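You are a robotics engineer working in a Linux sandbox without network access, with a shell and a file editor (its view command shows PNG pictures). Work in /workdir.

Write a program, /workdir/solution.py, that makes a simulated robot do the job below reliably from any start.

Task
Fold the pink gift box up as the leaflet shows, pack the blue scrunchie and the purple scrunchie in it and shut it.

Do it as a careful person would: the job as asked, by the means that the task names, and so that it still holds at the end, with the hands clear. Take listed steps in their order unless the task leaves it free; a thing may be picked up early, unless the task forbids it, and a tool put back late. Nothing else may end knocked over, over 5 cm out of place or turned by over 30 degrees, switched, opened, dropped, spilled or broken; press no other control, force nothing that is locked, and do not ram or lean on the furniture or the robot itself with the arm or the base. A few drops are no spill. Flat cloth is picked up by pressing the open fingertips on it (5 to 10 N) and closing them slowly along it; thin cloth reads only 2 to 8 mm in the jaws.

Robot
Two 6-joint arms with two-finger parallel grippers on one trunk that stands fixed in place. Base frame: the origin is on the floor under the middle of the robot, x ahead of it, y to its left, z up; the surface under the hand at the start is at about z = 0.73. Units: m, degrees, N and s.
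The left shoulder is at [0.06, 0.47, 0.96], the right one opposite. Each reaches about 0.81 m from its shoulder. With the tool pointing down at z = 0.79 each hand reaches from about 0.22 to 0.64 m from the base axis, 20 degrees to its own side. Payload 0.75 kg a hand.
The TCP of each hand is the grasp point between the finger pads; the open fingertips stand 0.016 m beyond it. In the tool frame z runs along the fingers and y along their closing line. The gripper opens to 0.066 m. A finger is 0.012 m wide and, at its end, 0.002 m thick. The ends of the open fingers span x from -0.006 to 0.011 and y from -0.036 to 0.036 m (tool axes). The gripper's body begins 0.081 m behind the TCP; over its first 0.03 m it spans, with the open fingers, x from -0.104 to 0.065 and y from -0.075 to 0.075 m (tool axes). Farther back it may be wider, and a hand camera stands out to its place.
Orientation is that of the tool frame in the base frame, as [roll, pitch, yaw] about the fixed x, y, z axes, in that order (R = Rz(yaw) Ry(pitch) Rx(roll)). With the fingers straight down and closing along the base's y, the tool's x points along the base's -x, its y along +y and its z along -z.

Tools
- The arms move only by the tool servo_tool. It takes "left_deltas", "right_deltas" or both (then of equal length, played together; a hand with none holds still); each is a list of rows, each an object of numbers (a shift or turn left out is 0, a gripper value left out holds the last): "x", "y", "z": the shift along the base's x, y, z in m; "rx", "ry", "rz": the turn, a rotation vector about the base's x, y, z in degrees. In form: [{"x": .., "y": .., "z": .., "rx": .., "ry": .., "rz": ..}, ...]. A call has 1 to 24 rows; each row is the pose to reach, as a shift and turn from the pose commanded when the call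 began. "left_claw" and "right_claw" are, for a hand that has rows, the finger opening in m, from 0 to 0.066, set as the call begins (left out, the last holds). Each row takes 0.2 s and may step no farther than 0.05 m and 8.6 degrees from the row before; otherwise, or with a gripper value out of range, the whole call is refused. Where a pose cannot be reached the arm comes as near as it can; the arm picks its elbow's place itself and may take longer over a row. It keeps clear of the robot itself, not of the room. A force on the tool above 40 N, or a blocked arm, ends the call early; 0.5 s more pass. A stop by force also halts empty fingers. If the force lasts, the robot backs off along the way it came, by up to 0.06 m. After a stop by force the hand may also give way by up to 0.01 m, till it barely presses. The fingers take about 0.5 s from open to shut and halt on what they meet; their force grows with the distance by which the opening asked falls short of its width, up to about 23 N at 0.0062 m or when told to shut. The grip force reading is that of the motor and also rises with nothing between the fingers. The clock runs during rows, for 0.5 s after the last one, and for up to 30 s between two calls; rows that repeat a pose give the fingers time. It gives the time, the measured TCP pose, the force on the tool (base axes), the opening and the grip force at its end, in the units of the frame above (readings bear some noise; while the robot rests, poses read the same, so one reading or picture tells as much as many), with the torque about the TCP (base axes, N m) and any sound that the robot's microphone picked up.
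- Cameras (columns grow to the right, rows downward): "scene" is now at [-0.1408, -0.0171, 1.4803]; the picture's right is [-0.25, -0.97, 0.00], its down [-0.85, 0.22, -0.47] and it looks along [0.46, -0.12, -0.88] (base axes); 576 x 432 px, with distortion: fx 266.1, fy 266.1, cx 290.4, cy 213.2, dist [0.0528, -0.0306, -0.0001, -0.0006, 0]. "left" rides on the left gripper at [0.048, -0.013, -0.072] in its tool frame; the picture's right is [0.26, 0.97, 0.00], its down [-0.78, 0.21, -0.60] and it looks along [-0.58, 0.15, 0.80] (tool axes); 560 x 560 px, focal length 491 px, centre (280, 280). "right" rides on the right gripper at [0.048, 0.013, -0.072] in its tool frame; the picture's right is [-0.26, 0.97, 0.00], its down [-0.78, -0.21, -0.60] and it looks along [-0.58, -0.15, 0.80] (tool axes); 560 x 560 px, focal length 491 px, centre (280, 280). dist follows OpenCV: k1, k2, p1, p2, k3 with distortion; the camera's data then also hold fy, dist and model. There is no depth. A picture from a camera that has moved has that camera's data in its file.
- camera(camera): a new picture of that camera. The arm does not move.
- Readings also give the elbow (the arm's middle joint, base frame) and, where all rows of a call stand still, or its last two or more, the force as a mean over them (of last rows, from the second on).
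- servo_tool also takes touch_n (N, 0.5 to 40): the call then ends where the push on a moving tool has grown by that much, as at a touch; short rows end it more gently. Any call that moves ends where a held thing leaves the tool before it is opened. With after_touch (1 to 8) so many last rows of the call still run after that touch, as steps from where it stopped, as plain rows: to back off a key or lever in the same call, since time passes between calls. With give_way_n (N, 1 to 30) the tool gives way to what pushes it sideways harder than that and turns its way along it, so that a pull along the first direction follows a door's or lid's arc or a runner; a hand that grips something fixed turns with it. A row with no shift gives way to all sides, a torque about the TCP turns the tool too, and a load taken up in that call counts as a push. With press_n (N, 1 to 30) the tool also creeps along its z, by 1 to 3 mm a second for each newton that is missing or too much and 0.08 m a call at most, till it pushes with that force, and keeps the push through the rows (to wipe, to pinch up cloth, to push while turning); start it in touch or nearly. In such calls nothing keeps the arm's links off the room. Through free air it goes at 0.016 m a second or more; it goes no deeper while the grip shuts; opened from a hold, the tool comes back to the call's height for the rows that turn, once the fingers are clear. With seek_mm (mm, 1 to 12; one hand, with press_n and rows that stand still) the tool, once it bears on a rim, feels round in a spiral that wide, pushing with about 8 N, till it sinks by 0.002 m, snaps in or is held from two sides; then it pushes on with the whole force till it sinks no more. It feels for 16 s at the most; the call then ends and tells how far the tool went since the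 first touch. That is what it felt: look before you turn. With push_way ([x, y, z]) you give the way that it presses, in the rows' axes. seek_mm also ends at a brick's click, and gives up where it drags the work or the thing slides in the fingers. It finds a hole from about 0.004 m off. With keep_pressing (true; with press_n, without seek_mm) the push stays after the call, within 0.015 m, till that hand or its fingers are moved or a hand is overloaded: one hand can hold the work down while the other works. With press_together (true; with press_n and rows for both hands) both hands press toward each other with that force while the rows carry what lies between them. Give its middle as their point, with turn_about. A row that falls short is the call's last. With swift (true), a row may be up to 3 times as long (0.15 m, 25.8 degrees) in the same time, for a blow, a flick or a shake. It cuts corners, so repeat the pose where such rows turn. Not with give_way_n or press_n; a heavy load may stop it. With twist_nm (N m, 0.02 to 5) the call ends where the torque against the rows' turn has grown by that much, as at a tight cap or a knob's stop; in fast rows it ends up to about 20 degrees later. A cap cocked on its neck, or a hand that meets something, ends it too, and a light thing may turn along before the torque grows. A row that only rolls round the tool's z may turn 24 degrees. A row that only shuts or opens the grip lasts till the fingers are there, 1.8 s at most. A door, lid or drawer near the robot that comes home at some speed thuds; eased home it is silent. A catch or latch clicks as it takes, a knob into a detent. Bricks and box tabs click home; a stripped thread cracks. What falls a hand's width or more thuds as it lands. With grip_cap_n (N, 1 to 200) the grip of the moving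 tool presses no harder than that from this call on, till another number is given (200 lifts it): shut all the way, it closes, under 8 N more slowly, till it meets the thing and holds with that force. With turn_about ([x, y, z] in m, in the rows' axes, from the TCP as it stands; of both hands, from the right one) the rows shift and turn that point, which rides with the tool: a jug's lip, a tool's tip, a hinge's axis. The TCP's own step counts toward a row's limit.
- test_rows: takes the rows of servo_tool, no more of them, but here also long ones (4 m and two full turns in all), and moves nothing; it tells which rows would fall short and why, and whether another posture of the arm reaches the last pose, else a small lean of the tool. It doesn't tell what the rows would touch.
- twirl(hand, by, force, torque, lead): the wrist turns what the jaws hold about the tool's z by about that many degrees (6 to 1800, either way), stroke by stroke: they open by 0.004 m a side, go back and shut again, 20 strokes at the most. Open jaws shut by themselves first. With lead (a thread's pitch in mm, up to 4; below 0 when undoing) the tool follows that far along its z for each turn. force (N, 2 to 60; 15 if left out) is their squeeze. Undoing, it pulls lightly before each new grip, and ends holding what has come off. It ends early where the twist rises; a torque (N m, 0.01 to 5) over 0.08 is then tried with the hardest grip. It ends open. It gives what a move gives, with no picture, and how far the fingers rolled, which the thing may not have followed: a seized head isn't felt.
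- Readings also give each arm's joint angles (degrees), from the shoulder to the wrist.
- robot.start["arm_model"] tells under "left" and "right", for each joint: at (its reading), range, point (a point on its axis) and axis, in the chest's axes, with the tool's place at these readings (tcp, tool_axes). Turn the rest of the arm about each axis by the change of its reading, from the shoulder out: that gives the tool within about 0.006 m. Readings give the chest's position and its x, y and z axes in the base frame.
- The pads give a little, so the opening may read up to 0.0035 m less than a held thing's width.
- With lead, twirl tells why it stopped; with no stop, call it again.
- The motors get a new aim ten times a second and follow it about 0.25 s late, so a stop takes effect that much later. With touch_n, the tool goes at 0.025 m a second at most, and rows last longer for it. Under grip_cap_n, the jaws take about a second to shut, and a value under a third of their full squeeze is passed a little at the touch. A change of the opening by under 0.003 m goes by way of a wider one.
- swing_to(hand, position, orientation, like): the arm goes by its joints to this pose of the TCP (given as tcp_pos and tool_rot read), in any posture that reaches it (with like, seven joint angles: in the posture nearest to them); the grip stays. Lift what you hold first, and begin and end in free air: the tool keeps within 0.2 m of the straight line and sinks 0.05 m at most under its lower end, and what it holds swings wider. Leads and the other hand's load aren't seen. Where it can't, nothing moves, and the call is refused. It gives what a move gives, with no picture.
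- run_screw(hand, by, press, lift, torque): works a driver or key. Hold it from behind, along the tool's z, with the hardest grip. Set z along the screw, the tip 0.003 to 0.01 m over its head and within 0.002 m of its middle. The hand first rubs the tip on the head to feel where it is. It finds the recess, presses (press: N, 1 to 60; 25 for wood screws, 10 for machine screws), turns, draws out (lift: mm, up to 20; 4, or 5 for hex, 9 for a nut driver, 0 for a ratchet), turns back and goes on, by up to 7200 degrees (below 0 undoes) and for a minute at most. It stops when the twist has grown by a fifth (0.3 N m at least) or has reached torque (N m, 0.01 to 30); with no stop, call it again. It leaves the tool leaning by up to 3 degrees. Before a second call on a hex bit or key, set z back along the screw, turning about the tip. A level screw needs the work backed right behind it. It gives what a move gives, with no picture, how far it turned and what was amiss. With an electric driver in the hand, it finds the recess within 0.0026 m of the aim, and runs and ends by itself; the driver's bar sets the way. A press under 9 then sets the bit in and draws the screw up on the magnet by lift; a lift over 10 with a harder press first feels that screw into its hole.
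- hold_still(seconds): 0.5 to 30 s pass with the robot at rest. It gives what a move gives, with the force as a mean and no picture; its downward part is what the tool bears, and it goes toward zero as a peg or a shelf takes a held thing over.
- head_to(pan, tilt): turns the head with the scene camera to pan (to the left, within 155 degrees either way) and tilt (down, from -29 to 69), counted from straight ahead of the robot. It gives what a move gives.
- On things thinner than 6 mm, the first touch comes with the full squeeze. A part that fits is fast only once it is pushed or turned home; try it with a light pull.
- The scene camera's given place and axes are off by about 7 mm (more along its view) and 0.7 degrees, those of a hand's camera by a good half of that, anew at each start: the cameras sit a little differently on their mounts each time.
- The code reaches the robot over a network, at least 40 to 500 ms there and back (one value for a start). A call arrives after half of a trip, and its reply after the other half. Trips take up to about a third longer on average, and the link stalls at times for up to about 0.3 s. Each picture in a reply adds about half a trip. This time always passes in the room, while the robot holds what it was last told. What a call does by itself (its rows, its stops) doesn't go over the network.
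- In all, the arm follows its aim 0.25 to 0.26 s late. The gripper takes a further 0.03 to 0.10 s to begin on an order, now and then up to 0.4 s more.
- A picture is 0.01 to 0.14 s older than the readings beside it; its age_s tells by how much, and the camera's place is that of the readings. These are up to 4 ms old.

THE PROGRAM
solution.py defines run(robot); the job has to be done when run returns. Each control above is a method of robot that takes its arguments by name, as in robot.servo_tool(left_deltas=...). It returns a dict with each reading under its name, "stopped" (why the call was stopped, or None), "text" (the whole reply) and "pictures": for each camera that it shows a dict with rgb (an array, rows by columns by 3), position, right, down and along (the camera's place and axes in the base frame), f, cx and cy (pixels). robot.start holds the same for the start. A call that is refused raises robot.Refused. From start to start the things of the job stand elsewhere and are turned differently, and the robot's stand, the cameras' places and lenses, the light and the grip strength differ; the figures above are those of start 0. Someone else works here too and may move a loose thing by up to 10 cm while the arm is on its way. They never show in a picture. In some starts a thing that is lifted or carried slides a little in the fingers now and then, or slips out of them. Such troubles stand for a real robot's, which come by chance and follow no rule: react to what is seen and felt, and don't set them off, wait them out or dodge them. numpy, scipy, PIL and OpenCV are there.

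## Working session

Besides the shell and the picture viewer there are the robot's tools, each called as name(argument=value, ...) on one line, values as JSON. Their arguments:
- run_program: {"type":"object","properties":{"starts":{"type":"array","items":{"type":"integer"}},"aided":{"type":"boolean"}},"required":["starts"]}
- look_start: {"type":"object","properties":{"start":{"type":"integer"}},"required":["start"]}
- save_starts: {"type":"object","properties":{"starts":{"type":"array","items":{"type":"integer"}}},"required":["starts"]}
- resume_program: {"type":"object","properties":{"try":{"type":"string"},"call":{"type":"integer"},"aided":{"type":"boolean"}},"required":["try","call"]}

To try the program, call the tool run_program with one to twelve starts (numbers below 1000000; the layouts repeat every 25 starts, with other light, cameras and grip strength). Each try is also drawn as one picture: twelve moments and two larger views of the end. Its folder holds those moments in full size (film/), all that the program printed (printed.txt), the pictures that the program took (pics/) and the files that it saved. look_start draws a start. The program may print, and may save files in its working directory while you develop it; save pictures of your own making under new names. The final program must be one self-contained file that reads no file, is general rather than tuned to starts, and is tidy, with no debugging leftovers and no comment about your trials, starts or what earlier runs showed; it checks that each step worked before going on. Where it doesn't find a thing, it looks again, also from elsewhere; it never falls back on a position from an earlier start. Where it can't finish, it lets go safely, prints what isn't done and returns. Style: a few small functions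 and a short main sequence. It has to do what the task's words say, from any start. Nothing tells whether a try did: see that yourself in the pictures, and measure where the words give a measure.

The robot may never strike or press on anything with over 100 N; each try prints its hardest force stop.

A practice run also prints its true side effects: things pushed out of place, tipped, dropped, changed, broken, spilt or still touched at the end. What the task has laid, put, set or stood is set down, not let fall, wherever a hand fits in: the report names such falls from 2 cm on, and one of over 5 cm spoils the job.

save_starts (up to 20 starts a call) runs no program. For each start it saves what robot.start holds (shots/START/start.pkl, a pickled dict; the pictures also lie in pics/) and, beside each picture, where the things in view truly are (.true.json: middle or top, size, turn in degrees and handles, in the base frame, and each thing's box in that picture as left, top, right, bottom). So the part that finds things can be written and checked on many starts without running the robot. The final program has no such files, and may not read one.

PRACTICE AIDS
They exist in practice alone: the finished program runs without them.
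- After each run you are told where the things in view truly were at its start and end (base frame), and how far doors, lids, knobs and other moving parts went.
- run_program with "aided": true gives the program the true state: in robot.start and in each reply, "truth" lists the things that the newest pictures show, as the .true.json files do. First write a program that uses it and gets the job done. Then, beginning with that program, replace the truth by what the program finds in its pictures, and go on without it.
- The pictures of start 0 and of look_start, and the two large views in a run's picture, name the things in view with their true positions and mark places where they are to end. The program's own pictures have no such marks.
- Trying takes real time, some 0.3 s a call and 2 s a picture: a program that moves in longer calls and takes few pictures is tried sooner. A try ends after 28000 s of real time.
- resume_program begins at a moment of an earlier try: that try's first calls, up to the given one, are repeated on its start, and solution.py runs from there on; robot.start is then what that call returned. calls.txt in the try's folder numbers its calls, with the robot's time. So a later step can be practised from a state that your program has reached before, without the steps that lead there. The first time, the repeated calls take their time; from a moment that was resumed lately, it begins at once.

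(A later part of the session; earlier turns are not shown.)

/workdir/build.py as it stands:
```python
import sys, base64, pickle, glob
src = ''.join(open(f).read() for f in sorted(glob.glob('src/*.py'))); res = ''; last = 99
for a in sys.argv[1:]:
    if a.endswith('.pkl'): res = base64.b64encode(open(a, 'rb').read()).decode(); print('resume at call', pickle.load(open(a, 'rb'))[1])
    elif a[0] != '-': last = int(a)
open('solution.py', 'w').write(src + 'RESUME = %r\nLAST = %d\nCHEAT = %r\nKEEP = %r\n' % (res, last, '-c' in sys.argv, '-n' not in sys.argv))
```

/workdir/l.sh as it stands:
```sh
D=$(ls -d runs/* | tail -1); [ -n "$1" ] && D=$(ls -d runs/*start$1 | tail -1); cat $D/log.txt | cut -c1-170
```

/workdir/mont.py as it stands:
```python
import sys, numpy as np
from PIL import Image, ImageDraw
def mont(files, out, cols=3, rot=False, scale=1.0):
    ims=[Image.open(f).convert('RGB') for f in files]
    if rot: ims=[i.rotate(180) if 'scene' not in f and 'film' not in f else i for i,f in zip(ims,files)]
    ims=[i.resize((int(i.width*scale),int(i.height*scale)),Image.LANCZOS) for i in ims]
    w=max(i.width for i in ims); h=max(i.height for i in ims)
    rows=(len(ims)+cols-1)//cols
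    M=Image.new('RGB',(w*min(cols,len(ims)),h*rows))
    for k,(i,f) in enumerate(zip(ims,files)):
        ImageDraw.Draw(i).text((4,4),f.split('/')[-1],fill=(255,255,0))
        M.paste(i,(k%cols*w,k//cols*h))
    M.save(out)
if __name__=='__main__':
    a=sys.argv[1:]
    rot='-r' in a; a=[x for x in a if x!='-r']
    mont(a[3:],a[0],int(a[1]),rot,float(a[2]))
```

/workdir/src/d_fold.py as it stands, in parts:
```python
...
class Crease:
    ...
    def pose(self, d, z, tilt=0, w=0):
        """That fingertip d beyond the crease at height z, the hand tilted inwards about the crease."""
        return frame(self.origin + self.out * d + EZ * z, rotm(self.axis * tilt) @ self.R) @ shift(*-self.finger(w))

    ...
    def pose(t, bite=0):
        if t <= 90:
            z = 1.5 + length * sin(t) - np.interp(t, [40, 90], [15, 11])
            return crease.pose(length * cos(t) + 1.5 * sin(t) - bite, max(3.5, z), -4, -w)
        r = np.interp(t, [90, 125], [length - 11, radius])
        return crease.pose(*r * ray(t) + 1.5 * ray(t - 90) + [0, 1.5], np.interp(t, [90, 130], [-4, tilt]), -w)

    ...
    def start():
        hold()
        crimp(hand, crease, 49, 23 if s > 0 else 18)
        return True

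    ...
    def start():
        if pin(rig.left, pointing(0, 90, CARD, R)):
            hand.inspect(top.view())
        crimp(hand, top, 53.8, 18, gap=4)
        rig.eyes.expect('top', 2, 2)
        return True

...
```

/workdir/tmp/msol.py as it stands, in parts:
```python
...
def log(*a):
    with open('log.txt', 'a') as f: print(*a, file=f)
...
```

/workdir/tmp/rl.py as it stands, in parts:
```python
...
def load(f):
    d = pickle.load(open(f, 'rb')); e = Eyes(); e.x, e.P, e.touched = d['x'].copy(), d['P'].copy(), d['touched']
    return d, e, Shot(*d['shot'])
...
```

```bash
cd /workdir; sh l.sh
```

```text
benches 390.0 380.0
first -1 -1 [3, 5, 3, 93]
== 10 the back wall call 420
423 look l [59 0 0] jump [1 0 0] sd2.4 [382 -40 -0] err[4 4 2] back:-0/-0 nw:121/94 nbe=94 flap=74 fw=94 fs=92 nw=94 ns=89 inner=98 top=82 front=90 ffe=90
428 pin r[0 0 1] w0.0 F13 
430 look l [61 0 0] jump [-0 -1 -0] sd2.5 [382 -39 -0] err[3 5 1] nw:121/94 
437 look l [82 0 1] jump [-1 -4 -0] sd3.5 [382 -36 -0] err[4 8 1] back:16/17 flap:75/67 nw:121/94 back=17 flap=67
439  back up l[1 1 -1] w0.0 F-0 r[-0 -0 1] w0.0 F14 back=83 lid=9
443 look l [47 9 0] jump [4 2 0] sd3.7 [379 -37 -0] err[1 7 1] back:36/34 flap:74/67 nw:121/94 back=34 lid=1
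== 11 the scrunchies call 444
scene blue [559.3 219.6] [ 563.  213. -127.]
scene blue [559.5 219.5] [ 563.  213. -127.]
left blue [563.5 219.2]
456  grasp l[2 1 -0] w55.5 F4 fbe=90
457  lifted l[1 1 -1] w55.5 F-5 
462  set down l[-0 0 -2] w63.5 F2 
scene blue [341.7 -31.7] [338. -36. 169.]
scene purple [ 513.6 -349.2] [ 506. -358.  -65.]
scene purple [ 514.  -349.2] [ 506. -358.  -65.]
right purple [ 514.1 -351.3]
474  grasp r[1 -1 -0] w54.7 F3 
475  lifted r[0 -1 -0] w54.7 F-5 
480  set down r[-2 -1 -2] w62.7 F3 
scene purple [414.2 -34.2] [409. -40. -79.]
== 12 the lid call 483
485 look l [56 0 3] jump [0 7 -0] sd4.1 [379 -43 -0] err[9 1 2] back:31/33 nw:121/94 
487 look r [87 0 2] jump [6 -4 0] sd2.2 [374 -40 -0] err[4 4 2] nw:121/94 
491 pin r[2 0 2] w0.0 F16 
495  over l[2 -3 4] w44.6 F6 r[2 1 2] w0.0 F13 back=91 lid=29
496  over l[1 -1 2] w45.0 F8 r[2 2 2] w0.0 F13 lid=49
501  tuck l[1 1 0] w44.5 F-4 r[0 0 2] w0.0 F5 flap=85 lid=57
502  tuck l[2 -1 1] w44.8 F7 r[0 0 0] w0.0 F4 flap=91 lid=60
503  tuck l[2 -1 1] w44.7 F8 r[0 -0 -0] w0.0 F4 flap=100
504  tuck l[2 -1 2] w44.7 F7 r[1 -0 0] w0.0 F3 lid=67
505  tuck l[2 0 2] w44.9 F8 r[0 1 -0] w0.0 F3 lid=72
510  pressed l[2 -0 -1] w44.5 F4 r[-3 -3 -5] w0.0 F6 flap=88 lid=93
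514 look r [126 0 0] jump [0 -0 -0] sd2.3 [373 -39 -0] err[3 5 2] lid:91/92 nw:121/94 back=88 nbe=91
519 END 
```

```bash
cd /workdir; ls runs | tail -2; cat runs/050_start0/printed.txt; python3 - <<'EOF'
import pickle
s=pickle.load(open('shots/0/start.pkl','rb'))
print(s['arm_model']['right']['range'])
EOF
```

```text
049_start0
050_start0
[[-175.0, 175.0], [-104.0, 70.0], [0.0, 0.0], [2.0, 178.0], [-175.0, 175.0], [-105.0, 126.0], [-175.0, 175.0]]
```

View /workdir/runs/050_start0/film.png

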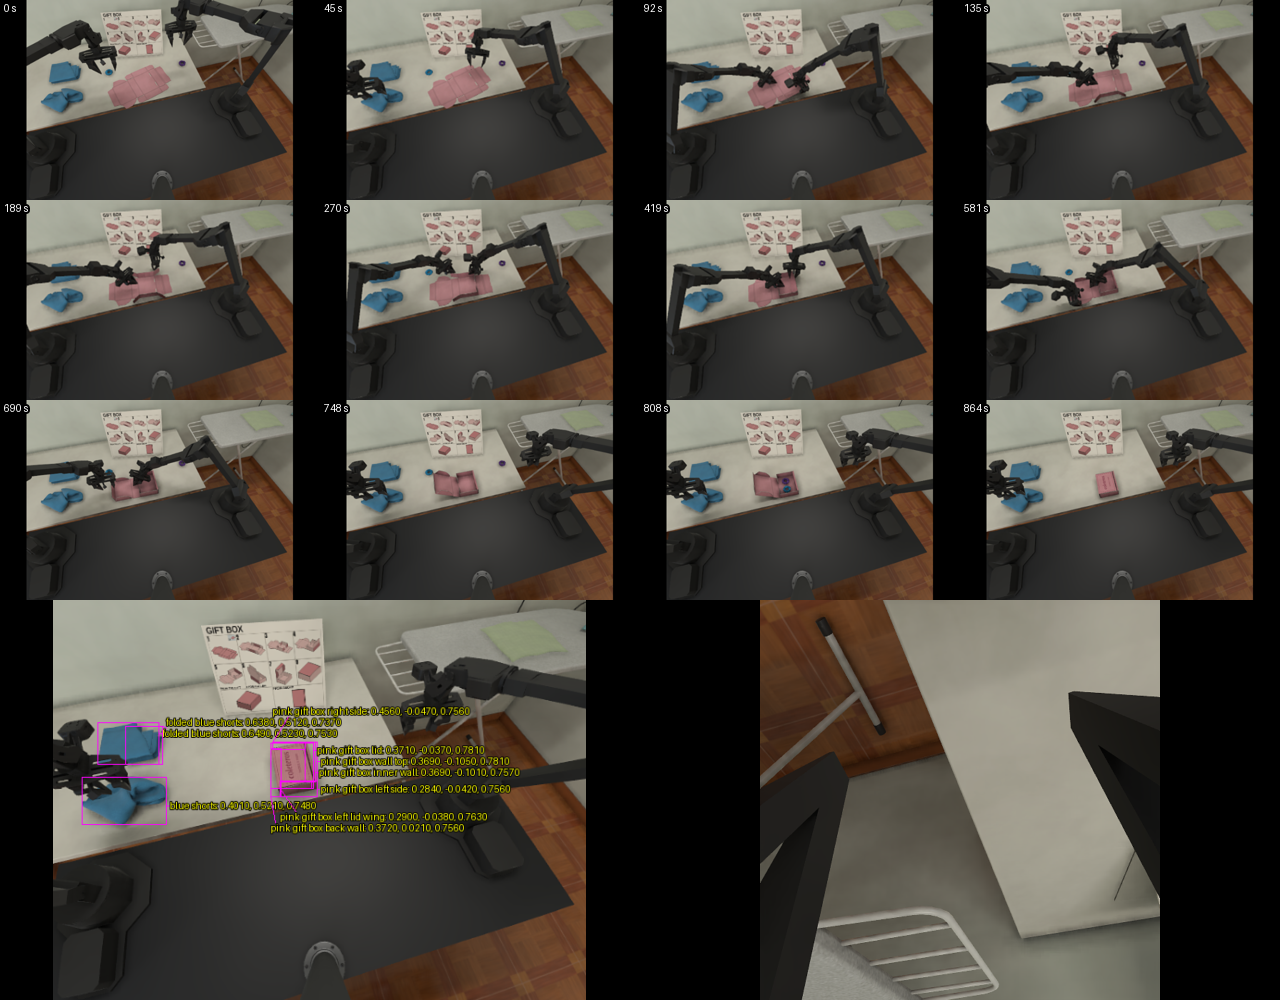

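```bash
cd /workdir; python3 build.py
```

```text
(no output)
```

run_program(starts=[1,5,14,16,19,4], aided=true)

```text
start 1: the program ran to its end; ended at 876 s after 553 calls; force stops 0; side effects: order box lid is still touched; picture: runs/051_start1/film.png
truly, at the start (base frame, m): pink gift box middle [0.421, 0.004, 0.731], turned 46.0 degrees; blue scrunchie middle [0.608, 0.21, 0.739], turned -83.0 degrees; pink gift box inside top [0.42, 0.005, 0.733], turned 46.0 degrees; purple scrunchie middle [0.291, -0.216, 0.739], turned 47.0 degrees; pink gift box left front ear middle [0.408, -0.138, 0.731], turned to -0.0 degrees (shut 90.0, open 0.0); pink gift box left side middle [0.344, -0.076, 0.731], turned to -0.0 degrees (shut 90.0, open 0.0); pink gift box inner wall middle [0.524, -0.097, 0.731], turned to -0.0 degrees (shut 90.0, open 0.0); pink gift box wall top middle [0.505, -0.078, 0.731], turned to -0.0 degrees (shut 90.0, open 0.0); pink gift box front wall middle [0.485, -0.058, 0.731], turned to -0.0 degrees (shut 90.0, open 0.0); pink gift box lid middle [0.298, 0.124, 0.731], turned to -0.0 degrees (shut 90.0, open 0.0); pink gift box back wall middle [0.358, 0.066, 0.731], turned to -0.0 degrees (shut 90.0, open 0.0); pink gift box right lid wing middle [0.366, 0.198, 0.731], turned to 0.0 degrees (shut 90.0, open 0.0); pink gift box right back ear middle [0.436, 0.145, 0.731], turned to 0.0 degrees (shut 90.0, open 0.0); pink gift box lid flap middle [0.242, 0.179, 0.731], turned to -0.0 degrees (shut 90.0, open 0.0); pink gift box left lid wing middle [0.226, 0.055, 0.731], turned to 0.0 degrees (shut 90.0, open 0.0); pink gift box left back ear middle [0.281, -0.014, 0.731], turned to 0.0 degrees (shut 90.0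, open 0.0)
truly, at the end (base frame, m): pink gift box middle [0.384, -0.042, 0.732], turned 1.0 degrees; pink gift box inside top [0.384, -0.04, 0.733], turned 1.0 degrees; purple scrunchie middle [0.29, -0.282, 0.739], turned 39.0 degrees; pink gift box left back ear middle [0.323, 0.015, 0.756], turned to 94.0 degrees (shut 90.0, open 0.0); pink gift box right lid wing middle [0.48, 0.136, 0.732], turned to 0.2 degrees (shut 90.0, open 0.0); pink gift box back wall middle [0.382, 0.047, 0.731], turned to -0.1 degrees (shut 90.0, open 0.0); pink gift box left lid wing middle [0.28, 0.131, 0.732], turned to 0.5 degrees (shut 90.0, open 0.0); pink gift box lid middle [0.38, 0.13, 0.731], turned to 0.1 degrees (shut 90.0, open 0.0); pink gift box right back ear middle [0.442, 0.02, 0.757], turned to 91.5 degrees (shut 90.0, open 0.0); pink gift box lid flap middle [0.378, 0.209, 0.732], turned to 0.0 degrees (shut 90.0, open 0.0); pink gift box inner wall middle [0.385, -0.099, 0.757], turned to 97.3 degrees (shut 90.0, open 0.0); pink gift box right side middle [0.471, -0.04, 0.756], turned to 88.8 degrees (shut 90.0, open 0.0); pink gift box wall top middle [0.385, -0.103, 0.781], turned to 81.7 degrees (shut 90.0, open 0.0); pink gift box front wall middle [0.386, -0.106, 0.756], turned to 89.5 degrees (shut 90.0, open 0.0); pink gift box right front ear middle [0.443, -0.101, 0.757], turned to 89.6 degrees (shut 90.0, open 0.0); leaflet middle [0.723, -0.118, 0.863], turned -96.0 degrees
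truly, parts that move: pink gift box left front ear turns from 90 (shut) to 0 (open) degrees: -0 at the start, -76 to 172 on the way, 89.6 at the end; pink gift box left side turns from 90 (shut) to 0 (open) degrees: -0 at the start, -0 to 160.8 on the way, 89.4 at the end; pink gift box inner wall turns from 90 (shut) to 0 (open) degrees: -0 at the start, -0 to 106.6 on the way, 97.3 at the end; pink gift box wall top turns from 90 (shut) to 0 (open) degrees: -0 at the start, -0 to 96.6 on the way, 81.7 at the end; pink gift box front wall turns from 90 (shut) to 0 (open) degrees: -0 at the start, -0.1 to 90.8 on the way, 89.5 at the end; pink gift box lid turns from 90 (shut) to 0 (open) degrees: -0 at the start, -0.2 to 0.2 on the way, 0.1 at the end; pink gift box back wall turns from 90 (shut) to 0 (open) degrees: -0 at the start, -1.1 to 1.7 on the way, -0.1 at the end; pink gift box right lid wing turns from 90 (shut) to 0 (open) degrees: 0 at the start, 0 to 0.2 on the way, 0.2 at the end
UNFINISHED folding the far wing

start 5: the program ran to its end; ended at 734 s after 498 calls; force stops 2, the hardest at 51 N; side effects: order box lid is still touched; picture: runs/051_start5/film.png
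truly, at the start (base frame, m): pink gift box middle [0.462, -0.011, 0.731], turned 9.0 degrees; blue scrunchie middle [0.499, 0.383, 0.739], turned -45.0 degrees; pink gift box inside top [0.462, -0.009, 0.733], turned 9.0 degrees; purple scrunchie middle [0.554, -0.27, 0.739], turned -59.0 degrees; pink gift box left lid wing middle [0.337, 0.148, 0.731], turned to 0.0 degrees (shut 90.0, open 0.0); pink gift box lid flap middle [0.425, 0.238, 0.731], turned to 0.0 degrees (shut 90.0, open 0.0); pink gift box lid middle [0.437, 0.16, 0.731], turned to -0.0 degrees (shut 90.0, open 0.0); pink gift box left back ear middle [0.339, 0.06, 0.731], turned to 0.0 degrees (shut 90.0, open 0.0); pink gift box back wall middle [0.449, 0.077, 0.731], turned to -0.0 degrees (shut 90.0, open 0.0); pink gift box left front ear middle [0.366, -0.116, 0.731], turned to -0.0 degrees (shut 90.0, open 0.0); pink gift box right lid wing middle [0.535, 0.178, 0.731], turned to 0.0 degrees (shut 90.0, open 0.0); pink gift box left side middle [0.352, -0.027, 0.731], turned to -0.0 degrees (shut 90.0, open 0.0); pink gift box front wall middle [0.476, -0.098, 0.731], turned to -0.0 degrees (shut 90.0, open 0.0); pink gift box right back ear middle [0.559, 0.093, 0.731], turned to 0.0 degrees (shut 90.0, open 0.0); pink gift box wall top middle [0.48, -0.126, 0.731], turned to -0.0 degrees (shut 90.0, open 0.0); pink gift box inner wall middle [0.484, -0.153, 0.731], turned to -0.0 degrees (shut 90.0, open 0.0)
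truly, at the end (base frame, m): pink gift box middle [0.379, -0.031, 0.732], turned 0.0 degrees; blue scrunchie middle [0.499, 0.383, 0.739], turned -45.0 degrees; pink gift box inside top [0.379, -0.03, 0.733], turned 0.0 degrees; purple scrunchie middle [0.554, -0.27, 0.739], turned -59.0 degrees; pink gift box right lid wing middle [0.479, 0.144, 0.732], turned to 0.1 degrees (shut 90.0, open 0.0); pink gift box left back ear middle [0.309, 0.028, 0.764], turned to 93.6 degrees (shut 90.0, open 0.0); pink gift box left lid wing middle [0.279, 0.144, 0.731], turned to -0.0 degrees (shut 90.0, open 0.0); pink gift box back wall middle [0.379, 0.057, 0.731], turned to -0.1 degrees (shut 90.0, open 0.0); pink gift box lid middle [0.379, 0.141, 0.731], turned to 0.2 degrees (shut 90.0, open 0.0); pink gift box lid flap middle [0.379, 0.22, 0.732], turned to 0.1 degrees (shut 90.0, open 0.0); pink gift box right back ear middle [0.439, 0.028, 0.757], turned to 92.9 degrees (shut 90.0, open 0.0); pink gift box right side middle [0.467, -0.031, 0.756], turned to 87.2 degrees (shut 90.0, open 0.0); pink gift box inner wall middle [0.379, -0.102, 0.783], turned to 74.5 degrees (shut 90.0, open 0.0); pink gift box front wall middle [0.379, -0.111, 0.751], turned to 51.9 degrees (shut 90.0, open 0.0); pink gift box left front ear middle [0.277, -0.12, 0.751], turned to -14.4 degrees (shut 90.0, open 0.0); pink gift box right front ear middle [0.438, -0.093, 0.757], turned to 88.1 degrees (shut 90.0, open 0.0)
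truly, parts that move: pink gift box left lid wing turns from 90 (shut) to 0 (open) degrees: 0 at the start, 0 to 0 on the way, -0 at the end; pink gift box lid flap turns from 90 (shut) to 0 (open) degrees: 0 at the start, 0 to 0.1 on the way, 0.1 at the end; pink gift box lid turns from 90 (shut) to 0 (open) degrees: -0 at the start, -0.1 to 0.2 on the way, 0.2 at the end; pink gift box left back ear turns from 90 (shut) to 0 (open) degrees: 0 at the start, -76.9 to 172 on the way, 93.6 at the end; pink gift box back wall turns from 90 (shut) to 0 (open) degrees: -0 at the start, -1 to 0.7 on the way, -0.1 at the end; pink gift box left front ear turns from 90 (shut) to 0 (open) degrees: -0 at the start, -73 to 4.8 on the way, -14.4 at the end; pink gift box right lid wing turns from 90 (shut) to 0 (open) degrees: 0 at the start, -0.1 to 0.2 on the way, 0.1 at the end; pink gift box left side turns from 90 (shut) to 0 (open) degrees: -0 at the start, -0 to 160.6 on the way, 68 at the end
UNFINISHED folding the far wing

start 14: the program ran to its end; ended at 936 s after 552 calls; force stops 1, the hardest at 40 N; side effects: none; picture: runs/051_start14/film.png
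truly, at the start (base frame, m): pink gift box middle [0.367, -0.076, 0.731], turned 165.0 degrees; blue scrunchie middle [0.441, 0.239, 0.739], turned 97.0 degrees; pink gift box inside top [0.366, -0.078, 0.733], turned 165.0 degrees; purple scrunchie middle [0.391, -0.401, 0.739], turned 6.0 degrees; pink gift box left lid wing middle [0.417, -0.271, 0.731], turned to 0.0 degrees (shut 90.0, open 0.0); pink gift box right front ear middle [0.284, 0.04, 0.731], turned to -0.0 degrees (shut 90.0, open 0.0); pink gift box lid flap middle [0.3, -0.318, 0.731], turned to 0.0 degrees (shut 90.0, open 0.0); pink gift box lid middle [0.321, -0.242, 0.731], turned to -0.0 degrees (shut 90.0, open 0.0); pink gift box right side middle [0.26, -0.047, 0.731], turned to -0.0 degrees (shut 90.0, open 0.0); pink gift box left back ear middle [0.45, -0.19, 0.731], turned to 0.0 degrees (shut 90.0, open 0.0); pink gift box front wall middle [0.39, 0.01, 0.731], turned to -0.0 degrees (shut 90.0, open 0.0); pink gift box wall top middle [0.398, 0.036, 0.731], turned to -0.0 degrees (shut 90.0, open 0.0); pink gift box inner wall middle [0.405, 0.063, 0.731], turned to -0.0 degrees (shut 90.0, open 0.0); leaflet middle [0.628, -0.155, 0.863], turned -101.0 degrees; pink gift box back wall middle [0.343, -0.162, 0.731], turned to -0.0 degrees (shut 90.0, open 0.0); pink gift box right back ear middle [0.236, -0.132, 0.731], turned to 0.0 degrees (shut 90.0, open 0.0)
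truly, at the end (base frame, m): pink gift box middle [0.355, 0.067, 0.731], turned -169.0 degrees; blue scrunchie middle [0.393, 0.074, 0.742], turned 141.0 degrees; pink gift box inside top [0.355, 0.066, 0.733], turned -169.0 degrees; purple scrunchie middle [0.322, 0.058, 0.742], turned 93.0 degrees; blue shorts middle [0.301, 0.521, 0.748], its own corners (two of the hem, then the upper outer ends) [[0.313, 0.638, 0.76], [0.301, 0.49, 0.731], [0.29, 0.564, 0.732], [0.353, 0.592, 0.766]], the middle of its top edge [0.347, 0.614, 0.732], 30% lying open; pink gift box wall top middle [0.343, 0.127, 0.781], turned to 80.4 degrees (shut 90.0, open 0.0); pink gift box front wall middle [0.343, 0.13, 0.756], turned to 89.5 degrees (shut 90.0, open 0.0); pink gift box inner wall middle [0.344, 0.123, 0.757], turned to 98.7 degrees (shut 90.0, open 0.0); folded blue shorts middle [0.549, 0.523, 0.753], turned -89.0 degrees; folded blue shorts middle [0.538, 0.512, 0.737], turned -91.0 degrees; pink gift box right side middle [0.269, 0.051, 0.756], turned to 89.0 degrees (shut 90.0, open 0.0); pink gift box left side middle [0.439, 0.083, 0.756], turned to 90.9 degrees (shut 90.0, open 0.0); pink gift box right lid wing middle [0.288, -0.014, 0.827], turned to 93.3 degrees (shut 90.0, open 0.0); pink gift box lid flap middle [0.367, 0.003, 0.902], turned to 23.3 degrees (shut 90.0, open 0.0); pink gift box lid middle [0.371, -0.017, 0.827], turned to 49.9 degrees (shut 90.0, open 0.0); pink gift box left lid wing middle [0.447, 0.016, 0.827], turned to 93.4 degrees (shut 90.0, open 0.0)
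truly, parts that move: pink gift box left lid wing turns from 90 (shut) to 0 (open) degrees: 0 at the start, 0 to 172 on the way, 93.4 at the end; pink gift box right front ear turns from 90 (shut) to 0 (open) degrees: -0 at the start, -76.8 to 172 on the way, 89.6 at the end; pink gift box lid flap turns from 90 (shut) to 0 (open) degrees: 0 at the start, -17.3 to 138.2 on the way, 23.3 at the end; pink gift box lid turns from 90 (shut) to 0 (open) degrees: -0 at the start, -0.2 to 89.8 on the way, 49.9 at the end; pink gift box right side turns from 90 (shut) to 0 (open) degrees: -0 at the start, -0 to 160.9 on the way, 89 at the end; pink gift box left back ear turns from 90 (shut) to 0 (open) degrees: 0 at the start, -77.9 to 172 on the way, 90.4 at the end; pink gift box front wall turns from 90 (shut) to 0 (open) degrees: -0 at the start, -0.2 to 90.6 on the way, 89.5 at the end; pink gift box wall top turns from 90 (shut) to 0 (open) degrees: -0 at the start, -0 to 82.6 on the way, 80.4 at the end

start 16: the program ran to its end; ended at 902 s after 553 calls; force stops 0; side effects: none; picture: runs/051_start16/film.png
truly, at the start (base frame, m): pink gift box middle [0.317, -0.016, 0.731], turned 3.0 degrees; blue scrunchie middle [0.571, 0.28, 0.739], turned 56.0 degrees; pink gift box inside top [0.317, -0.014, 0.733], turned 3.0 degrees; purple scrunchie middle [0.31, -0.243, 0.739], turned 134.0 degrees; pink gift box inner wall middle [0.324, -0.16, 0.731], turned to -0.0 degrees (shut 90.0, open 0.0); pink gift box wall top middle [0.322, -0.132, 0.731], turned to -0.0 degrees (shut 90.0, open 0.0); pink gift box right front ear middle [0.432, -0.1, 0.731], turned to -0.0 degrees (shut 90.0, open 0.0); pink gift box front wall middle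 [0.321, -0.104, 0.731], turned to -0.0 degrees (shut 90.0, open 0.0); blue shorts middle [0.301, 0.571, 0.748], its own corners (two of the hem, then the upper outer ends) [[0.313, 0.688, 0.76], [0.301, 0.54, 0.731], [0.29, 0.614, 0.732], [0.353, 0.642, 0.766]], the middle of its top edge [0.347, 0.664, 0.732], 30% lying open; pink gift box right side middle [0.428, -0.01, 0.731], turned to -0.0 degrees (shut 90.0, open 0.0); leaflet middle [0.639, -0.044, 0.863], turned -82.0 degrees; pink gift box left side middle [0.206, -0.021, 0.731], turned to -0.0 degrees (shut 90.0, open 0.0); pink gift box right back ear middle [0.423, 0.078, 0.731], turned to 0.0 degrees (shut 90.0, open 0.0); pink gift box back wall middle [0.312, 0.073, 0.731], turned to -0.0 degrees (shut 90.0, open 0.0); folded blue shorts middle [0.549, 0.573, 0.753], turned -89.0 degrees; folded blue shorts middle [0.538, 0.562, 0.737], turned -91.0 degrees
truly, at the end (base frame, m): pink gift box middle [0.379, -0.056, 0.731], turned -1.0 degrees; blue scrunchie middle [0.342, -0.051, 0.742], turned -17.0 degrees; pink gift box inside top [0.379, -0.054, 0.733], turned -1.0 degrees; purple scrunchie middle [0.416, -0.051, 0.742], turned 95.0 degrees; pink gift box inner wall middle [0.378, -0.15, 0.788], turned to 75.6 degrees (shut 90.0, open 0.0); pink gift box left front ear middle [0.318, -0.117, 0.759], turned to 88.3 degrees (shut 90.0, open 0.0); pink gift box wall top middle [0.378, -0.161, 0.765], turned to 8.0 degrees (shut 90.0, open 0.0); pink gift box front wall middle [0.378, -0.139, 0.747], turned to 39.3 degrees (shut 90.0, open 0.0); pink gift box left side middle [0.29, -0.055, 0.756], turned to 83.1 degrees (shut 90.0, open 0.0); pink gift box right front ear middle [0.437, -0.118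, 0.757], turned to 88.4 degrees (shut 90.0, open 0.0); pink gift box left back ear middle [0.318, 0.003, 0.759], turned to 93.7 degrees (shut 90.0, open 0.0); pink gift box right side middle [0.467, -0.057, 0.756], turned to 87.2 degrees (shut 90.0, open 0.0); pink gift box right back ear middle [0.44, 0.002, 0.757], turned to 93.0 degrees (shut 90.0, open 0.0); pink gift box back wall middle [0.38, 0.028, 0.745], turned to 33.9 degrees (shut 90.0, open 0.0); pink gift box left lid wing middle [0.3, 0.09, 0.809], turned to 93.5 degrees (shut 90.0, open 0.0); pink gift box lid middle [0.381, 0.097, 0.792], turned to 0.5 degrees (shut 90.0, open 0.0)
truly, parts that move: pink gift box inner wall turns from 90 (shut) to 0 (open) degrees: -0 at the start, -0.1 to 146.7 on the way, 75.6 at the end; pink gift box wall top turns from 90 (shut) to 0 (open) degrees: -0 at the start, -0.4 to 21.4 on the way, 8 at the end; pink gift box right front ear turns from 90 (shut) to 0 (open) degrees: -0 at the start, -74.8 to 172 on the way, 88.4 at the end; pink gift box front wall turns from 90 (shut) to 0 (open) degrees: -0 at the start, -0.1 to 90.7 on the way, 39.3 at the end; pink gift box right side turns from 90 (shut) to 0 (open) degrees: -0 at the start, -0 to 160.6 on the way, 87.2 at the end; pink gift box left side turns from 90 (shut) to 0 (open) degrees: -0 at the start, -0 to 160.6 on the way, 83.1 at the end; pink gift box right back ear turns from 90 (shut) to 0 (open) degrees: 0 at the start, -77 to 172 on the way, 93 at the end; pink gift box back wall turns from 90 (shut) to 0 (open) degrees: -0 at the start, -0.9 to 85.2 on the way, 33.9 at the end
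UNFINISHED the box could not be made out

start 19: the program ran to its end; ended at 807 s after 537 calls; force stops 1, the hardest at 40 N; side effects: order box lid is still touched; picture: runs/051_start19/film.png
truly, at the start (base frame, m): pink gift box middle [0.343, 0.157, 0.731], turned -171.0 degrees; blue scrunchie middle [0.531, 0.397, 0.739], turned -154.0 degrees; pink gift box inside top [0.344, 0.155, 0.733], turned -171.0 degrees; purple scrunchie middle [0.393, -0.177, 0.739], turned -90.0 degrees; blue shorts middle [0.351, 0.671, 0.748], its own corners (two of the hem, then the upper outer ends) [[0.363, 0.788, 0.76], [0.352, 0.64, 0.731], [0.34, 0.714, 0.732], [0.403, 0.742, 0.766]], the middle of its top edge [0.397, 0.764, 0.732], 30% lying open; pink gift box right lid wing middle [0.271, -0.032, 0.731], turned to 0.0 degrees (shut 90.0, open 0.0); pink gift box lid middle [0.369, -0.013, 0.731], turned to -0.0 degrees (shut 90.0, open 0.0); pink gift box right back ear middle [0.247, 0.053, 0.731], turned to 0.0 degrees (shut 90.0, open 0.0); pink gift box lid flap middle [0.381, -0.091, 0.731], turned to 0.0 degrees (shut 90.0, open 0.0); pink gift box back wall middle [0.357, 0.069, 0.731], turned to -0.0 degrees (shut 90.0, open 0.0); pink gift box right side middle [0.233, 0.14, 0.731], turned to -0.0 degrees (shut 90.0, open 0.0); pink gift box left lid wing middle [0.469, -0.001, 0.731], turned to 0.0 degrees (shut 90.0, open 0.0); pink gift box left back ear middle [0.466, 0.086, 0.731], turned to 0.0 degrees (shut 90.0, open 0.0); pink gift box left side middle [0.453, 0.174, 0.731], turned to -0.0 degrees (shut 90.0, open 0.0); pink gift box right front ear middle [0.22, 0.229, 0.731], turned to -0.0 degrees (shut 90.0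, open 0.0); pink gift box front wall middle [0.33, 0.245, 0.731], turned to -0.0 degrees (shut 90.0, open 0.0)
truly, at the end (base frame, m): pink gift box middle [0.381, 0.036, 0.732], turned 179.0 degrees; blue scrunchie middle [0.531, 0.397, 0.739], turned -154.0 degrees; pink gift box inside top [0.381, 0.035, 0.733], turned 179.0 degrees; purple scrunchie middle [0.522, -0.242, 0.739], turned -106.0 degrees; pink gift box left lid wing middle [0.477, -0.141, 0.732], turned to 0.1 degrees (shut 90.0, open 0.0); pink gift box right back ear middle [0.32, -0.021, 0.757], turned to 93.8 degrees (shut 90.0, open 0.0); pink gift box back wall middle [0.379, -0.053, 0.731], turned to -0.1 degrees (shut 90.0, open 0.0); pink gift box right lid wing middle [0.277, -0.137, 0.732], turned to 0.4 degrees (shut 90.0, open 0.0); pink gift box lid middle [0.377, -0.136, 0.731], turned to 0.1 degrees (shut 90.0, open 0.0); pink gift box right side middle [0.294, 0.038, 0.756], turned to 88.7 degrees (shut 90.0, open 0.0); pink gift box lid flap middle [0.375, -0.215, 0.732], turned to 0.0 degrees (shut 90.0, open 0.0); pink gift box left back ear middle [0.439, -0.025, 0.757], turned to 91.5 degrees (shut 90.0, open 0.0); pink gift box right front ear middle [0.324, 0.098, 0.757], turned to 89.6 degrees (shut 90.0, open 0.0); pink gift box inner wall middle [0.382, 0.093, 0.758], turned to 100.7 degrees (shut 90.0, open 0.0); pink gift box wall top middle [0.382, 0.097, 0.781], turned to 78.3 degrees (shut 90.0, open 0.0); pink gift box front wall middle [0.382, 0.101, 0.756], turned to 89.5 degrees (shut 90.0, open 0.0)
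truly, parts that move: pink gift box right lid wing turns from 90 (shut) to 0 (open) degrees: 0 at the start, 0 to 0.4 on the way, 0.4 at the end; pink gift box lid turns from 90 (shut) to 0 (open) degrees: -0 at the start, -0.2 to 0.3 on the way, 0.1 at the end; pink gift box right back ear turns from 90 (shut) to 0 (open) degrees: 0 at the start, -78 to 172 on the way, 93.8 at the end; pink gift box lid flap turns from 90 (shut) to 0 (open) degrees: 0 at the start, 0 to 0.1 on the way, 0 at the end; pink gift box back wall turns from 90 (shut) to 0 (open) degrees: -0 at the start, -1 to 1 on the way, -0.1 at the end; pink gift box right side turns from 90 (shut) to 0 (open) degrees: -0 at the start, -0 to 161 on the way, 88.7 at the end; pink gift box left lid wing turns from 90 (shut) to 0 (open) degrees: 0 at the start, -0.1 to 0.4 on the way, 0.1 at the end; pink gift box left back ear turns from 90 (shut) to 0 (open) degrees: 0 at the start, -77.1 to 171.5 on the way, 91.5 at the end
UNFINISHED folding the far wing

start 4: the program ran to its end; ended at 961 s after 581 calls; force stops 1, the hardest at 40 N; side effects: none; picture: runs/051_start4/film.png
truly, at the start (base frame, m): pink gift box middle [0.296, -0.01, 0.731], turned 14.0 degrees; blue scrunchie middle [0.489, 0.249, 0.739], turned -138.0 degrees; pink gift box inside top [0.296, -0.008, 0.733], turned 14.0 degrees; purple scrunchie middle [0.503, -0.227, 0.739], turned 152.0 degrees; pink gift box inner wall middle [0.331, -0.15, 0.731], turned to -0.0 degrees (shut 90.0, open 0.0); pink gift box wall top middle [0.325, -0.123, 0.731], turned to -0.0 degrees (shut 90.0, open 0.0); pink gift box front wall middle [0.318, -0.096, 0.731], turned to -0.0 degrees (shut 90.0, open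 0.0); pink gift box right front ear middle [0.426, -0.07, 0.731], turned to -0.0 degrees (shut 90.0, open 0.0); pink gift box left front ear middle [0.21, -0.124, 0.731], turned to -0.0 degrees (shut 90.0, open 0.0); pink gift box right side middle [0.404, 0.017, 0.731], turned to -0.0 degrees (shut 90.0, open 0.0); pink gift box right lid wing middle [0.351, 0.184, 0.731], turned to 0.0 degrees (shut 90.0, open 0.0); pink gift box lid middle [0.254, 0.157, 0.731], turned to -0.0 degrees (shut 90.0, open 0.0); pink gift box right back ear middle [0.383, 0.103, 0.731], turned to 0.0 degrees (shut 90.0, open 0.0); pink gift box back wall middle [0.275, 0.076, 0.731], turned to -0.0 degrees (shut 90.0, open 0.0); pink gift box lid flap middle [0.235, 0.234, 0.731], turned to 0.0 degrees (shut 90.0, open 0.0); leaflet middle [0.699, 0.03, 0.863], turned -92.0 degrees
truly, at the end (base frame, m): blue shorts middle [0.301, 0.571, 0.748], its own corners (two of the hem, then the upper outer ends) [[0.313, 0.688, 0.76], [0.301, 0.54, 0.731], [0.29, 0.614, 0.732], [0.353, 0.642, 0.766]], the middle of its top edge [0.347, 0.664, 0.732], 30% lying open; pink gift box wall top middle [0.376, -0.11, 0.78], turned to 93.1 degrees (shut 90.0, open 0.0); pink gift box inner wall middle [0.376, -0.106, 0.756], turned to 86.0 degrees (shut 90.0, open 0.0); pink gift box lid flap middle [0.376, -0.102, 0.761], turned to 87.5 degrees (shut 90.0, open 0.0); folded blue shorts middle [0.549, 0.573, 0.753], turned -89.0 degrees; folded blue shorts middle [0.538, 0.562, 0.737], turned -91.0 degrees; pink gift box left side middle [0.291, -0.047, 0.756], turned to 89.8 degrees (shut 90.0, open 0.0); pink gift box left lid wing middle [0.296, -0.043, 0.763], turned to 92.8 degrees (shut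 90.0, open 0.0); pink gift box lid middle [0.378, -0.042, 0.781], turned to 92.1 degrees (shut 90.0, open 0.0); pink gift box right lid wing middle [0.458, -0.047, 0.763], turned to 93.9 degrees (shut 90.0, open 0.0)
truly, parts that move: pink gift box inner wall turns from 90 (shut) to 0 (open) degrees: -0 at the start, -0.3 to 106.5 on the way, 86 at the end; pink gift box wall top turns from 90 (shut) to 0 (open) degrees: -0 at the start, -0 to 132.8 on the way, 93.1 at the end; pink gift box front wall turns from 90 (shut) to 0 (open) degrees: -0 at the start, -0.1 to 90.7 on the way, 89.4 at the end; pink gift box right front ear turns from 90 (shut) to 0 (open) degrees: -0 at the start, -77.2 to 171.5 on the way, 89.6 at the end; pink gift box left front ear turns from 90 (shut) to 0 (open) degrees: -0 at the start, -75.4 to 172 on the way, 89.6 at the end; pink gift box right side turns from 90 (shut) to 0 (open) degrees: -0 at the start, -0 to 160.9 on the way, 91.4 at the end; pink gift box right lid wing turns from 90 (shut) to 0 (open) degrees: 0 at the start, 0 to 172 on the way, 93.9 at the end; pink gift box lid turns from 90 (shut) to 0 (open) degrees: -0 at the start, -0.3 to 92.6 on the way, 92.1 at the end
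```

```bash
cd /workdir; for d in $(ls -d runs/* | tail -6); do echo $d; grep -c . $d/log.txt; grep "BAD\|UNFIN\|STOP\|END" $d/log.txt | cut -c1-150 | tail -12; done
```

```text
runs/051_start1
186
288 STOP stopped in row 3 (right hand): the held thing left the tool; the commanded pose is now the measured one []
293 STOP stopped in row 3 (right hand): the held thing left the tool; the commanded pose is now the measured one []
294 STOP stopped (right hand): the held thing left the tool; the commanded pose is now the measured one []
295 STOP stopped in row 2 (right hand): the held thing left the tool; the commanded pose is now the measured one []
296 STOP stopped (right hand): the held thing left the tool; the commanded pose is now the measured one []
UNFINISHED folding the far wing
runs/051_start14
187
305 STOP stopped in row 1 (right hand): the force on the tool passed its limit at 40 N (the readings are from after the stop); the commanded pose is n
552 END lid=50 back=50
runs/051_start16
194
388 BADLOOK r [108 53 1] jump [-0 -1 -1] sd23.4 [397 -50 -0] err[7 1 1] front:94/42 top:83/7 inner:97/71 fs=87 fbe=93
391 BADLOOK r [109 44 0] jump [0 0 0] sd23.1 [395 -49 -0] err[5 2 1] front:94/42 top:83/7 inner:97/71 
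535 BADLOOK r [39 44 3] jump [1 2 0] sd23.4 [391 -56 -0] err[12 -0 1] front:95/39 top:83/8 inner:97/76 
546 BADLOOK r [47 32 4] jump [0 0 0] sd23.4 [388 -54 0] err[9 2 1] front:98/39 top:83/8 inner:97/76 
549 BADLOOK r [34 52 1] jump [0 0 0] sd23.4 [387 -55 0] err[8 1 1] front:98/39 top:83/8 inner:97/76 
552 BADLOOK r [33 50 1] jump [0 0 0] sd23.3 [387 -55 0] err[8 1 1] front:98/39 top:83/8 inner:97/76 
UNFINISHED the box could not be made out
runs/051_start19
179
279 STOP stopped in row 3 (left hand): the held thing left the tool; the commanded pose is now the measured one []
300 STOP stopped in row 1 (right hand): the force on the tool passed its limit at 40 N (the readings are from after the stop); the commanded pose is n
UNFINISHED folding the far wing
runs/051_start4
198
283 STOP stopped in row 4 (right hand): the held thing left the tool; the commanded pose is now the measured one []
288 STOP stopped in row 3 (right hand): the held thing left the tool; the commanded pose is now the measured one []
290 STOP stopped in row 2 (right hand): the held thing left the tool; the commanded pose is now the measured one []
307 STOP stopped in row 1 (left hand): the force on the tool passed its limit at 40 N (the readings are from after the stop); the commanded pose is no
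581 END 
runs/051_start5
166
138 STOP stopped in row 9 (right hand): the force on the tool passed its limit at 40 N (the readings are from after the stop); the commanded pose is n
143 STOP stopped in row 3 (right hand): the force on the tool passed its limit at 51 N (the readings are from after the stop); the commanded pose is n
253 STOP stopped in row 3 (right hand): the held thing left the tool; the commanded pose is now the measured one []
257 STOP stopped in row 1 (right hand): the held thing left the tool; the commanded pose is now the measured one []
258 STOP stopped (right hand): the held thing left the tool; the commanded pose is now the measured one []
UNFINISHED folding the far wing
```

```bash
cd /workdir; cat > s.sh <<'EOF'
# sh s.sh run_start from to : log between step marks
D=$(ls -d runs/$1* | tail -1); awk -v a="$2" -v b="$3" '/^== /{on=($2>=a && $2<=b)} on' $D/log.txt | sed 's/STOP stopped/STOP/; s/; the commanded pose.*//; s/ (the readings are.*//; s/the force on the tool passed its limit/force/; s/the held thing left the tool/left/; s/ hand)/)/; s/jump /j/; s/ sd[0-9.]*//' | cut -c1-130
EOF
sh s.sh 051_start1 0 0 >/dev/null; awk '/^== 7/{on=1} on' runs/051_start1/log.txt | head -24 | cut -c1-120; echo; sh s.sh 051_start19 7 7 | head -16; echo;  sh s.sh 051_start14 7 8;  echo; sh s.sh 051_start16 7 7 | head -22; echo; sh s.sh 051_start4 7 7
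```

```text
== 7 the far wing call 318
320 look l [108 0 6] jump [-12 -1 0] sd1.3 [386 -22 0] err[-2 0 -1] fw:-0/0 
324 pin r[1 -4 2] w0.0 F8 
326 look l [104 1 0] jump [-1 0 0] sd1.4 [386 -21 -0] err[-2 1 -1] 
  felt 25.6 bias 2.6
  felt 21.2 bias -5.0
335  shut l[8 -6 18] w47.5 F0 
337  crimp 14 l[-2 3 -1] w42.9 F-4 
342  shut l[8 -6 19] w48.5 F0 
344  crimp 14 l[-2 3 -1] w42.4 F-5 
349  shut l[8 -5 17] w44.5 F0 
351  crimp 14 l[-2 3 -1] w42.6 F-4 
359 look r [184 0 1] jump [-4 4 1] sd1.2 [388 -21 2] err[0 2 -0] 
drag right -1 9
362  pinch r[1 -0 8] w2.1 F2 
367 look r [176 11 1] jump [-11 1 0] sd1.1 [389 -38 2] err[5 2 1] 
369 look l [96 4 7] jump [-0 3 -1] sd1.4 [389 -39 2] err[5 1 1] fw:2/0 
374 pin r[0 -3 4] w0.0 F10 
376 look l [92 0 2] jump [-0 1 0] sd1.4 [385 -40 1] err[1 1 -0] 
  felt 24.8 bias -5.0
  felt 21.0 bias -5.0
385  shut l[7 -6 18] w48.5 F1 
387  crimp 14 l[-2 4 -2] w42.9 F-4 
392  shut l[8 -6 18] w48.8 F0 

== 7 the far wing call 308
311 look r [189 12 9] j[-7 -2 2] [385 -18 2] err[4 1 1] 
drag right -1 9
314  pinch r[-1 -1 0] w1.8 F3 
319 look r [188 14 0] j[-5 -3 0] [384 -35 1] err[5 2 1] 
321 look l [102 2 6] j[2 -1 0] [383 -34 1] err[4 3 1] fw:0/0 
326 pin r[-0 0 2] w0.0 F12 
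328 look l [96 0 0] j[-1 -1 -0] [381 -32 0] err[2 5 0] 
  felt 8.4 bias 0.0
  felt 6.7 bias -5.0
337  shut l[-2 -1 4] w48.4 F1 
339  crimp 14 l[-6 6 -9] w42.0 F0 
344  shut l[-1 -0 2] w47.5 F1 
346  crimp 14 l[-7 6 -9] w42.6 F1 
351  shut l[-1 -1 3] w44.1 F1 
353  crimp 14 l[-7 6 -9] w42.9 F0 

== 7 the far wing call 314
316 look l [101 0 2] j[-4 -3 -0] [381 -35 1] err[1 2 0] fw:1/0 
320 pin r[1 3 3] w0.0 F14 
322 look l [99 0 0] j[-1 0 -0] [381 -34 1] err[2 3 -0] 
  felt -0.2 bias 0.8
  felt 0.7 bias 1.0
331  shut l[-0 -0 -0] w58.3 F7 
335  crimp 31 l[2 6 -4] w38.6 F6 fw=15
340 look l [100 0 1] j[4 -5 0] [382 -32 2] err[-0 3 -1] fw:14/15 
344  swept l[1 -0 4] w49.7 F19 fw=172
348 look l [64 19 2] j[8 -4 0] [382 -31 4] err[-2 2 0] fw:93/94 fw=94
== 8 the near wing call 350
353 look r [167 15 5] j[-10 0 -0] [390 -30 5] err[6 3 1] 
drag right -1 9
356  pinch r[0 -1 1] w2.2 F2 
361 look r [186 6 0] j[-7 -1 0] [396 -46 1] err[6 3 1] 
363 look l [51 0 0] j[-0 1 -0] [396 -46 1] err[6 3 1] nw:-0/1 
367 pin r[2 2 4] w0.0 F18 
369 look l [51 0 0] j[-2 -0 0] [397 -47 1] err[4 1 1] 
  felt -0.6 bias 1.0
  felt 0.3 bias 1.6
378  shut l[-2 3 0] w53.5 F11 
382  crimp 31 l[-5 2 -0] w49.0 F19 fbe=96 nw=46
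387 look l [49 0 0] j[-4 -1 0] [398 -47 -0] err[4 2 1] nw:18/20 nw=20
391  swept l[-0 0 4] w50.4 F18 nw=172
395 look l [42 0 1] j[-5 -2 -0] [401 -46 -1] err[7 2 1] nw:92/94 nw=94

== 7 the far wing call 288
291 look r [155 35 3] j[6 -27 1] [396 -30 5] err[10 -1 1] front:86/50 top:83/5 inner:97/76 
293 look r [136 29 0] j[0 -1 -0] [395 -29 5] err[9 -0 1] front:87/50 top:83/7 inner:97/76 top=7
drag right -1 9
296  pinch r[1 -1 1] w1.8 F2 
301 look r [163 27 0] j[-3 -2 0] [365 -37 1] err[8 -1 1] front:87/42 top:83/7 inner:97/72 inner=72 front=42
303 look l [90 23 4] j[-2 -2 1] [365 -36 1] err[8 -0 1] front:91/42 top:83/7 inner:97/71 fw:0/0 
308 pin r[1 1 4] w0.0 F14 
310 look l [90 19 1] j[-1 -1 0] [364 -35 0] err[7 0 0] front:93/42 top:83/7 inner:97/71 
  felt -0.1 bias 0.0
  felt 0.9 bias 0.1
319  shut l[-0 0 -0] w56.4 F11 
323  crimp 31 l[0 1 -1] w49.5 F7 fw=46
328 look l [91 20 0] j[1 -1 -0] [364 -34 0] err[7 1 0] front:94/42 top:83/7 inner:97/71 fw:22/19 fw=19
332  swept l[1 1 3] w49.3 F20 fw=172
336 look l [78 22 2] j[7 -5 -0] [364 -33 2] err[5 1 1] front:94/42 top:83/7 inner:97/71 fw:95/94 fw=94

== 7 the far wing call 316
319 look r [169 15 13] j[-12 -1 0] [399 -36 3] err[6 1 2] top:83/93 inner:97/86 ns=90
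drag right -1 9
322  pinch r[1 -0 1] w1.7 F2 
327 look r [173 14 0] j[-6 -2 0] [361 -37 1] err[6 1 2] top:83/93 inner:97/86 
329 look l [97 2 4] j[1 0 0] [361 -37 0] err[6 1 1] top:83/93 inner:97/86 fw:0/0 
334 pin r[1 2 4] w0.0 F13 
336 look l [97 0 1] j[-1 -0 0] [358 -36 -0] err[3 1 1] top:83/93 inner:97/86 
  felt -1.0 bias 3.1
  felt 0.3 bias 4.2
345  shut l[2 1 0] w54.4 F13 
349  crimp 31 l[5 3 -0] w48.3 F6 fw=44
354 look l [88 0 0] j[2 -2 -0] [358 -35 0] err[2 2 0] top:83/93 inner:97/86 fw:18/18 fw=18
358  swept l[2 1 4] w50.0 F22 fw=172
362 look l [83 0 0] j[3 -2 -0] [359 -34 1] err[2 1 0] top:83/93 inner:97/86 fw:92/94 fw=94
```

```bash
cd /workdir; ls runs/051_start1/film; python3 mont.py tmp/m.png 2 1.2 $(ls runs/051_start1/film/*.png | tail -4)
```

```text
00_0s.png
01_41s.png
02_63s.png
03_93s.png
04_132s.png
05_210s.png
06_296s.png
07_460s.png
08_539s.png
09_633s.png
10_780s.png
11_876s.png
```

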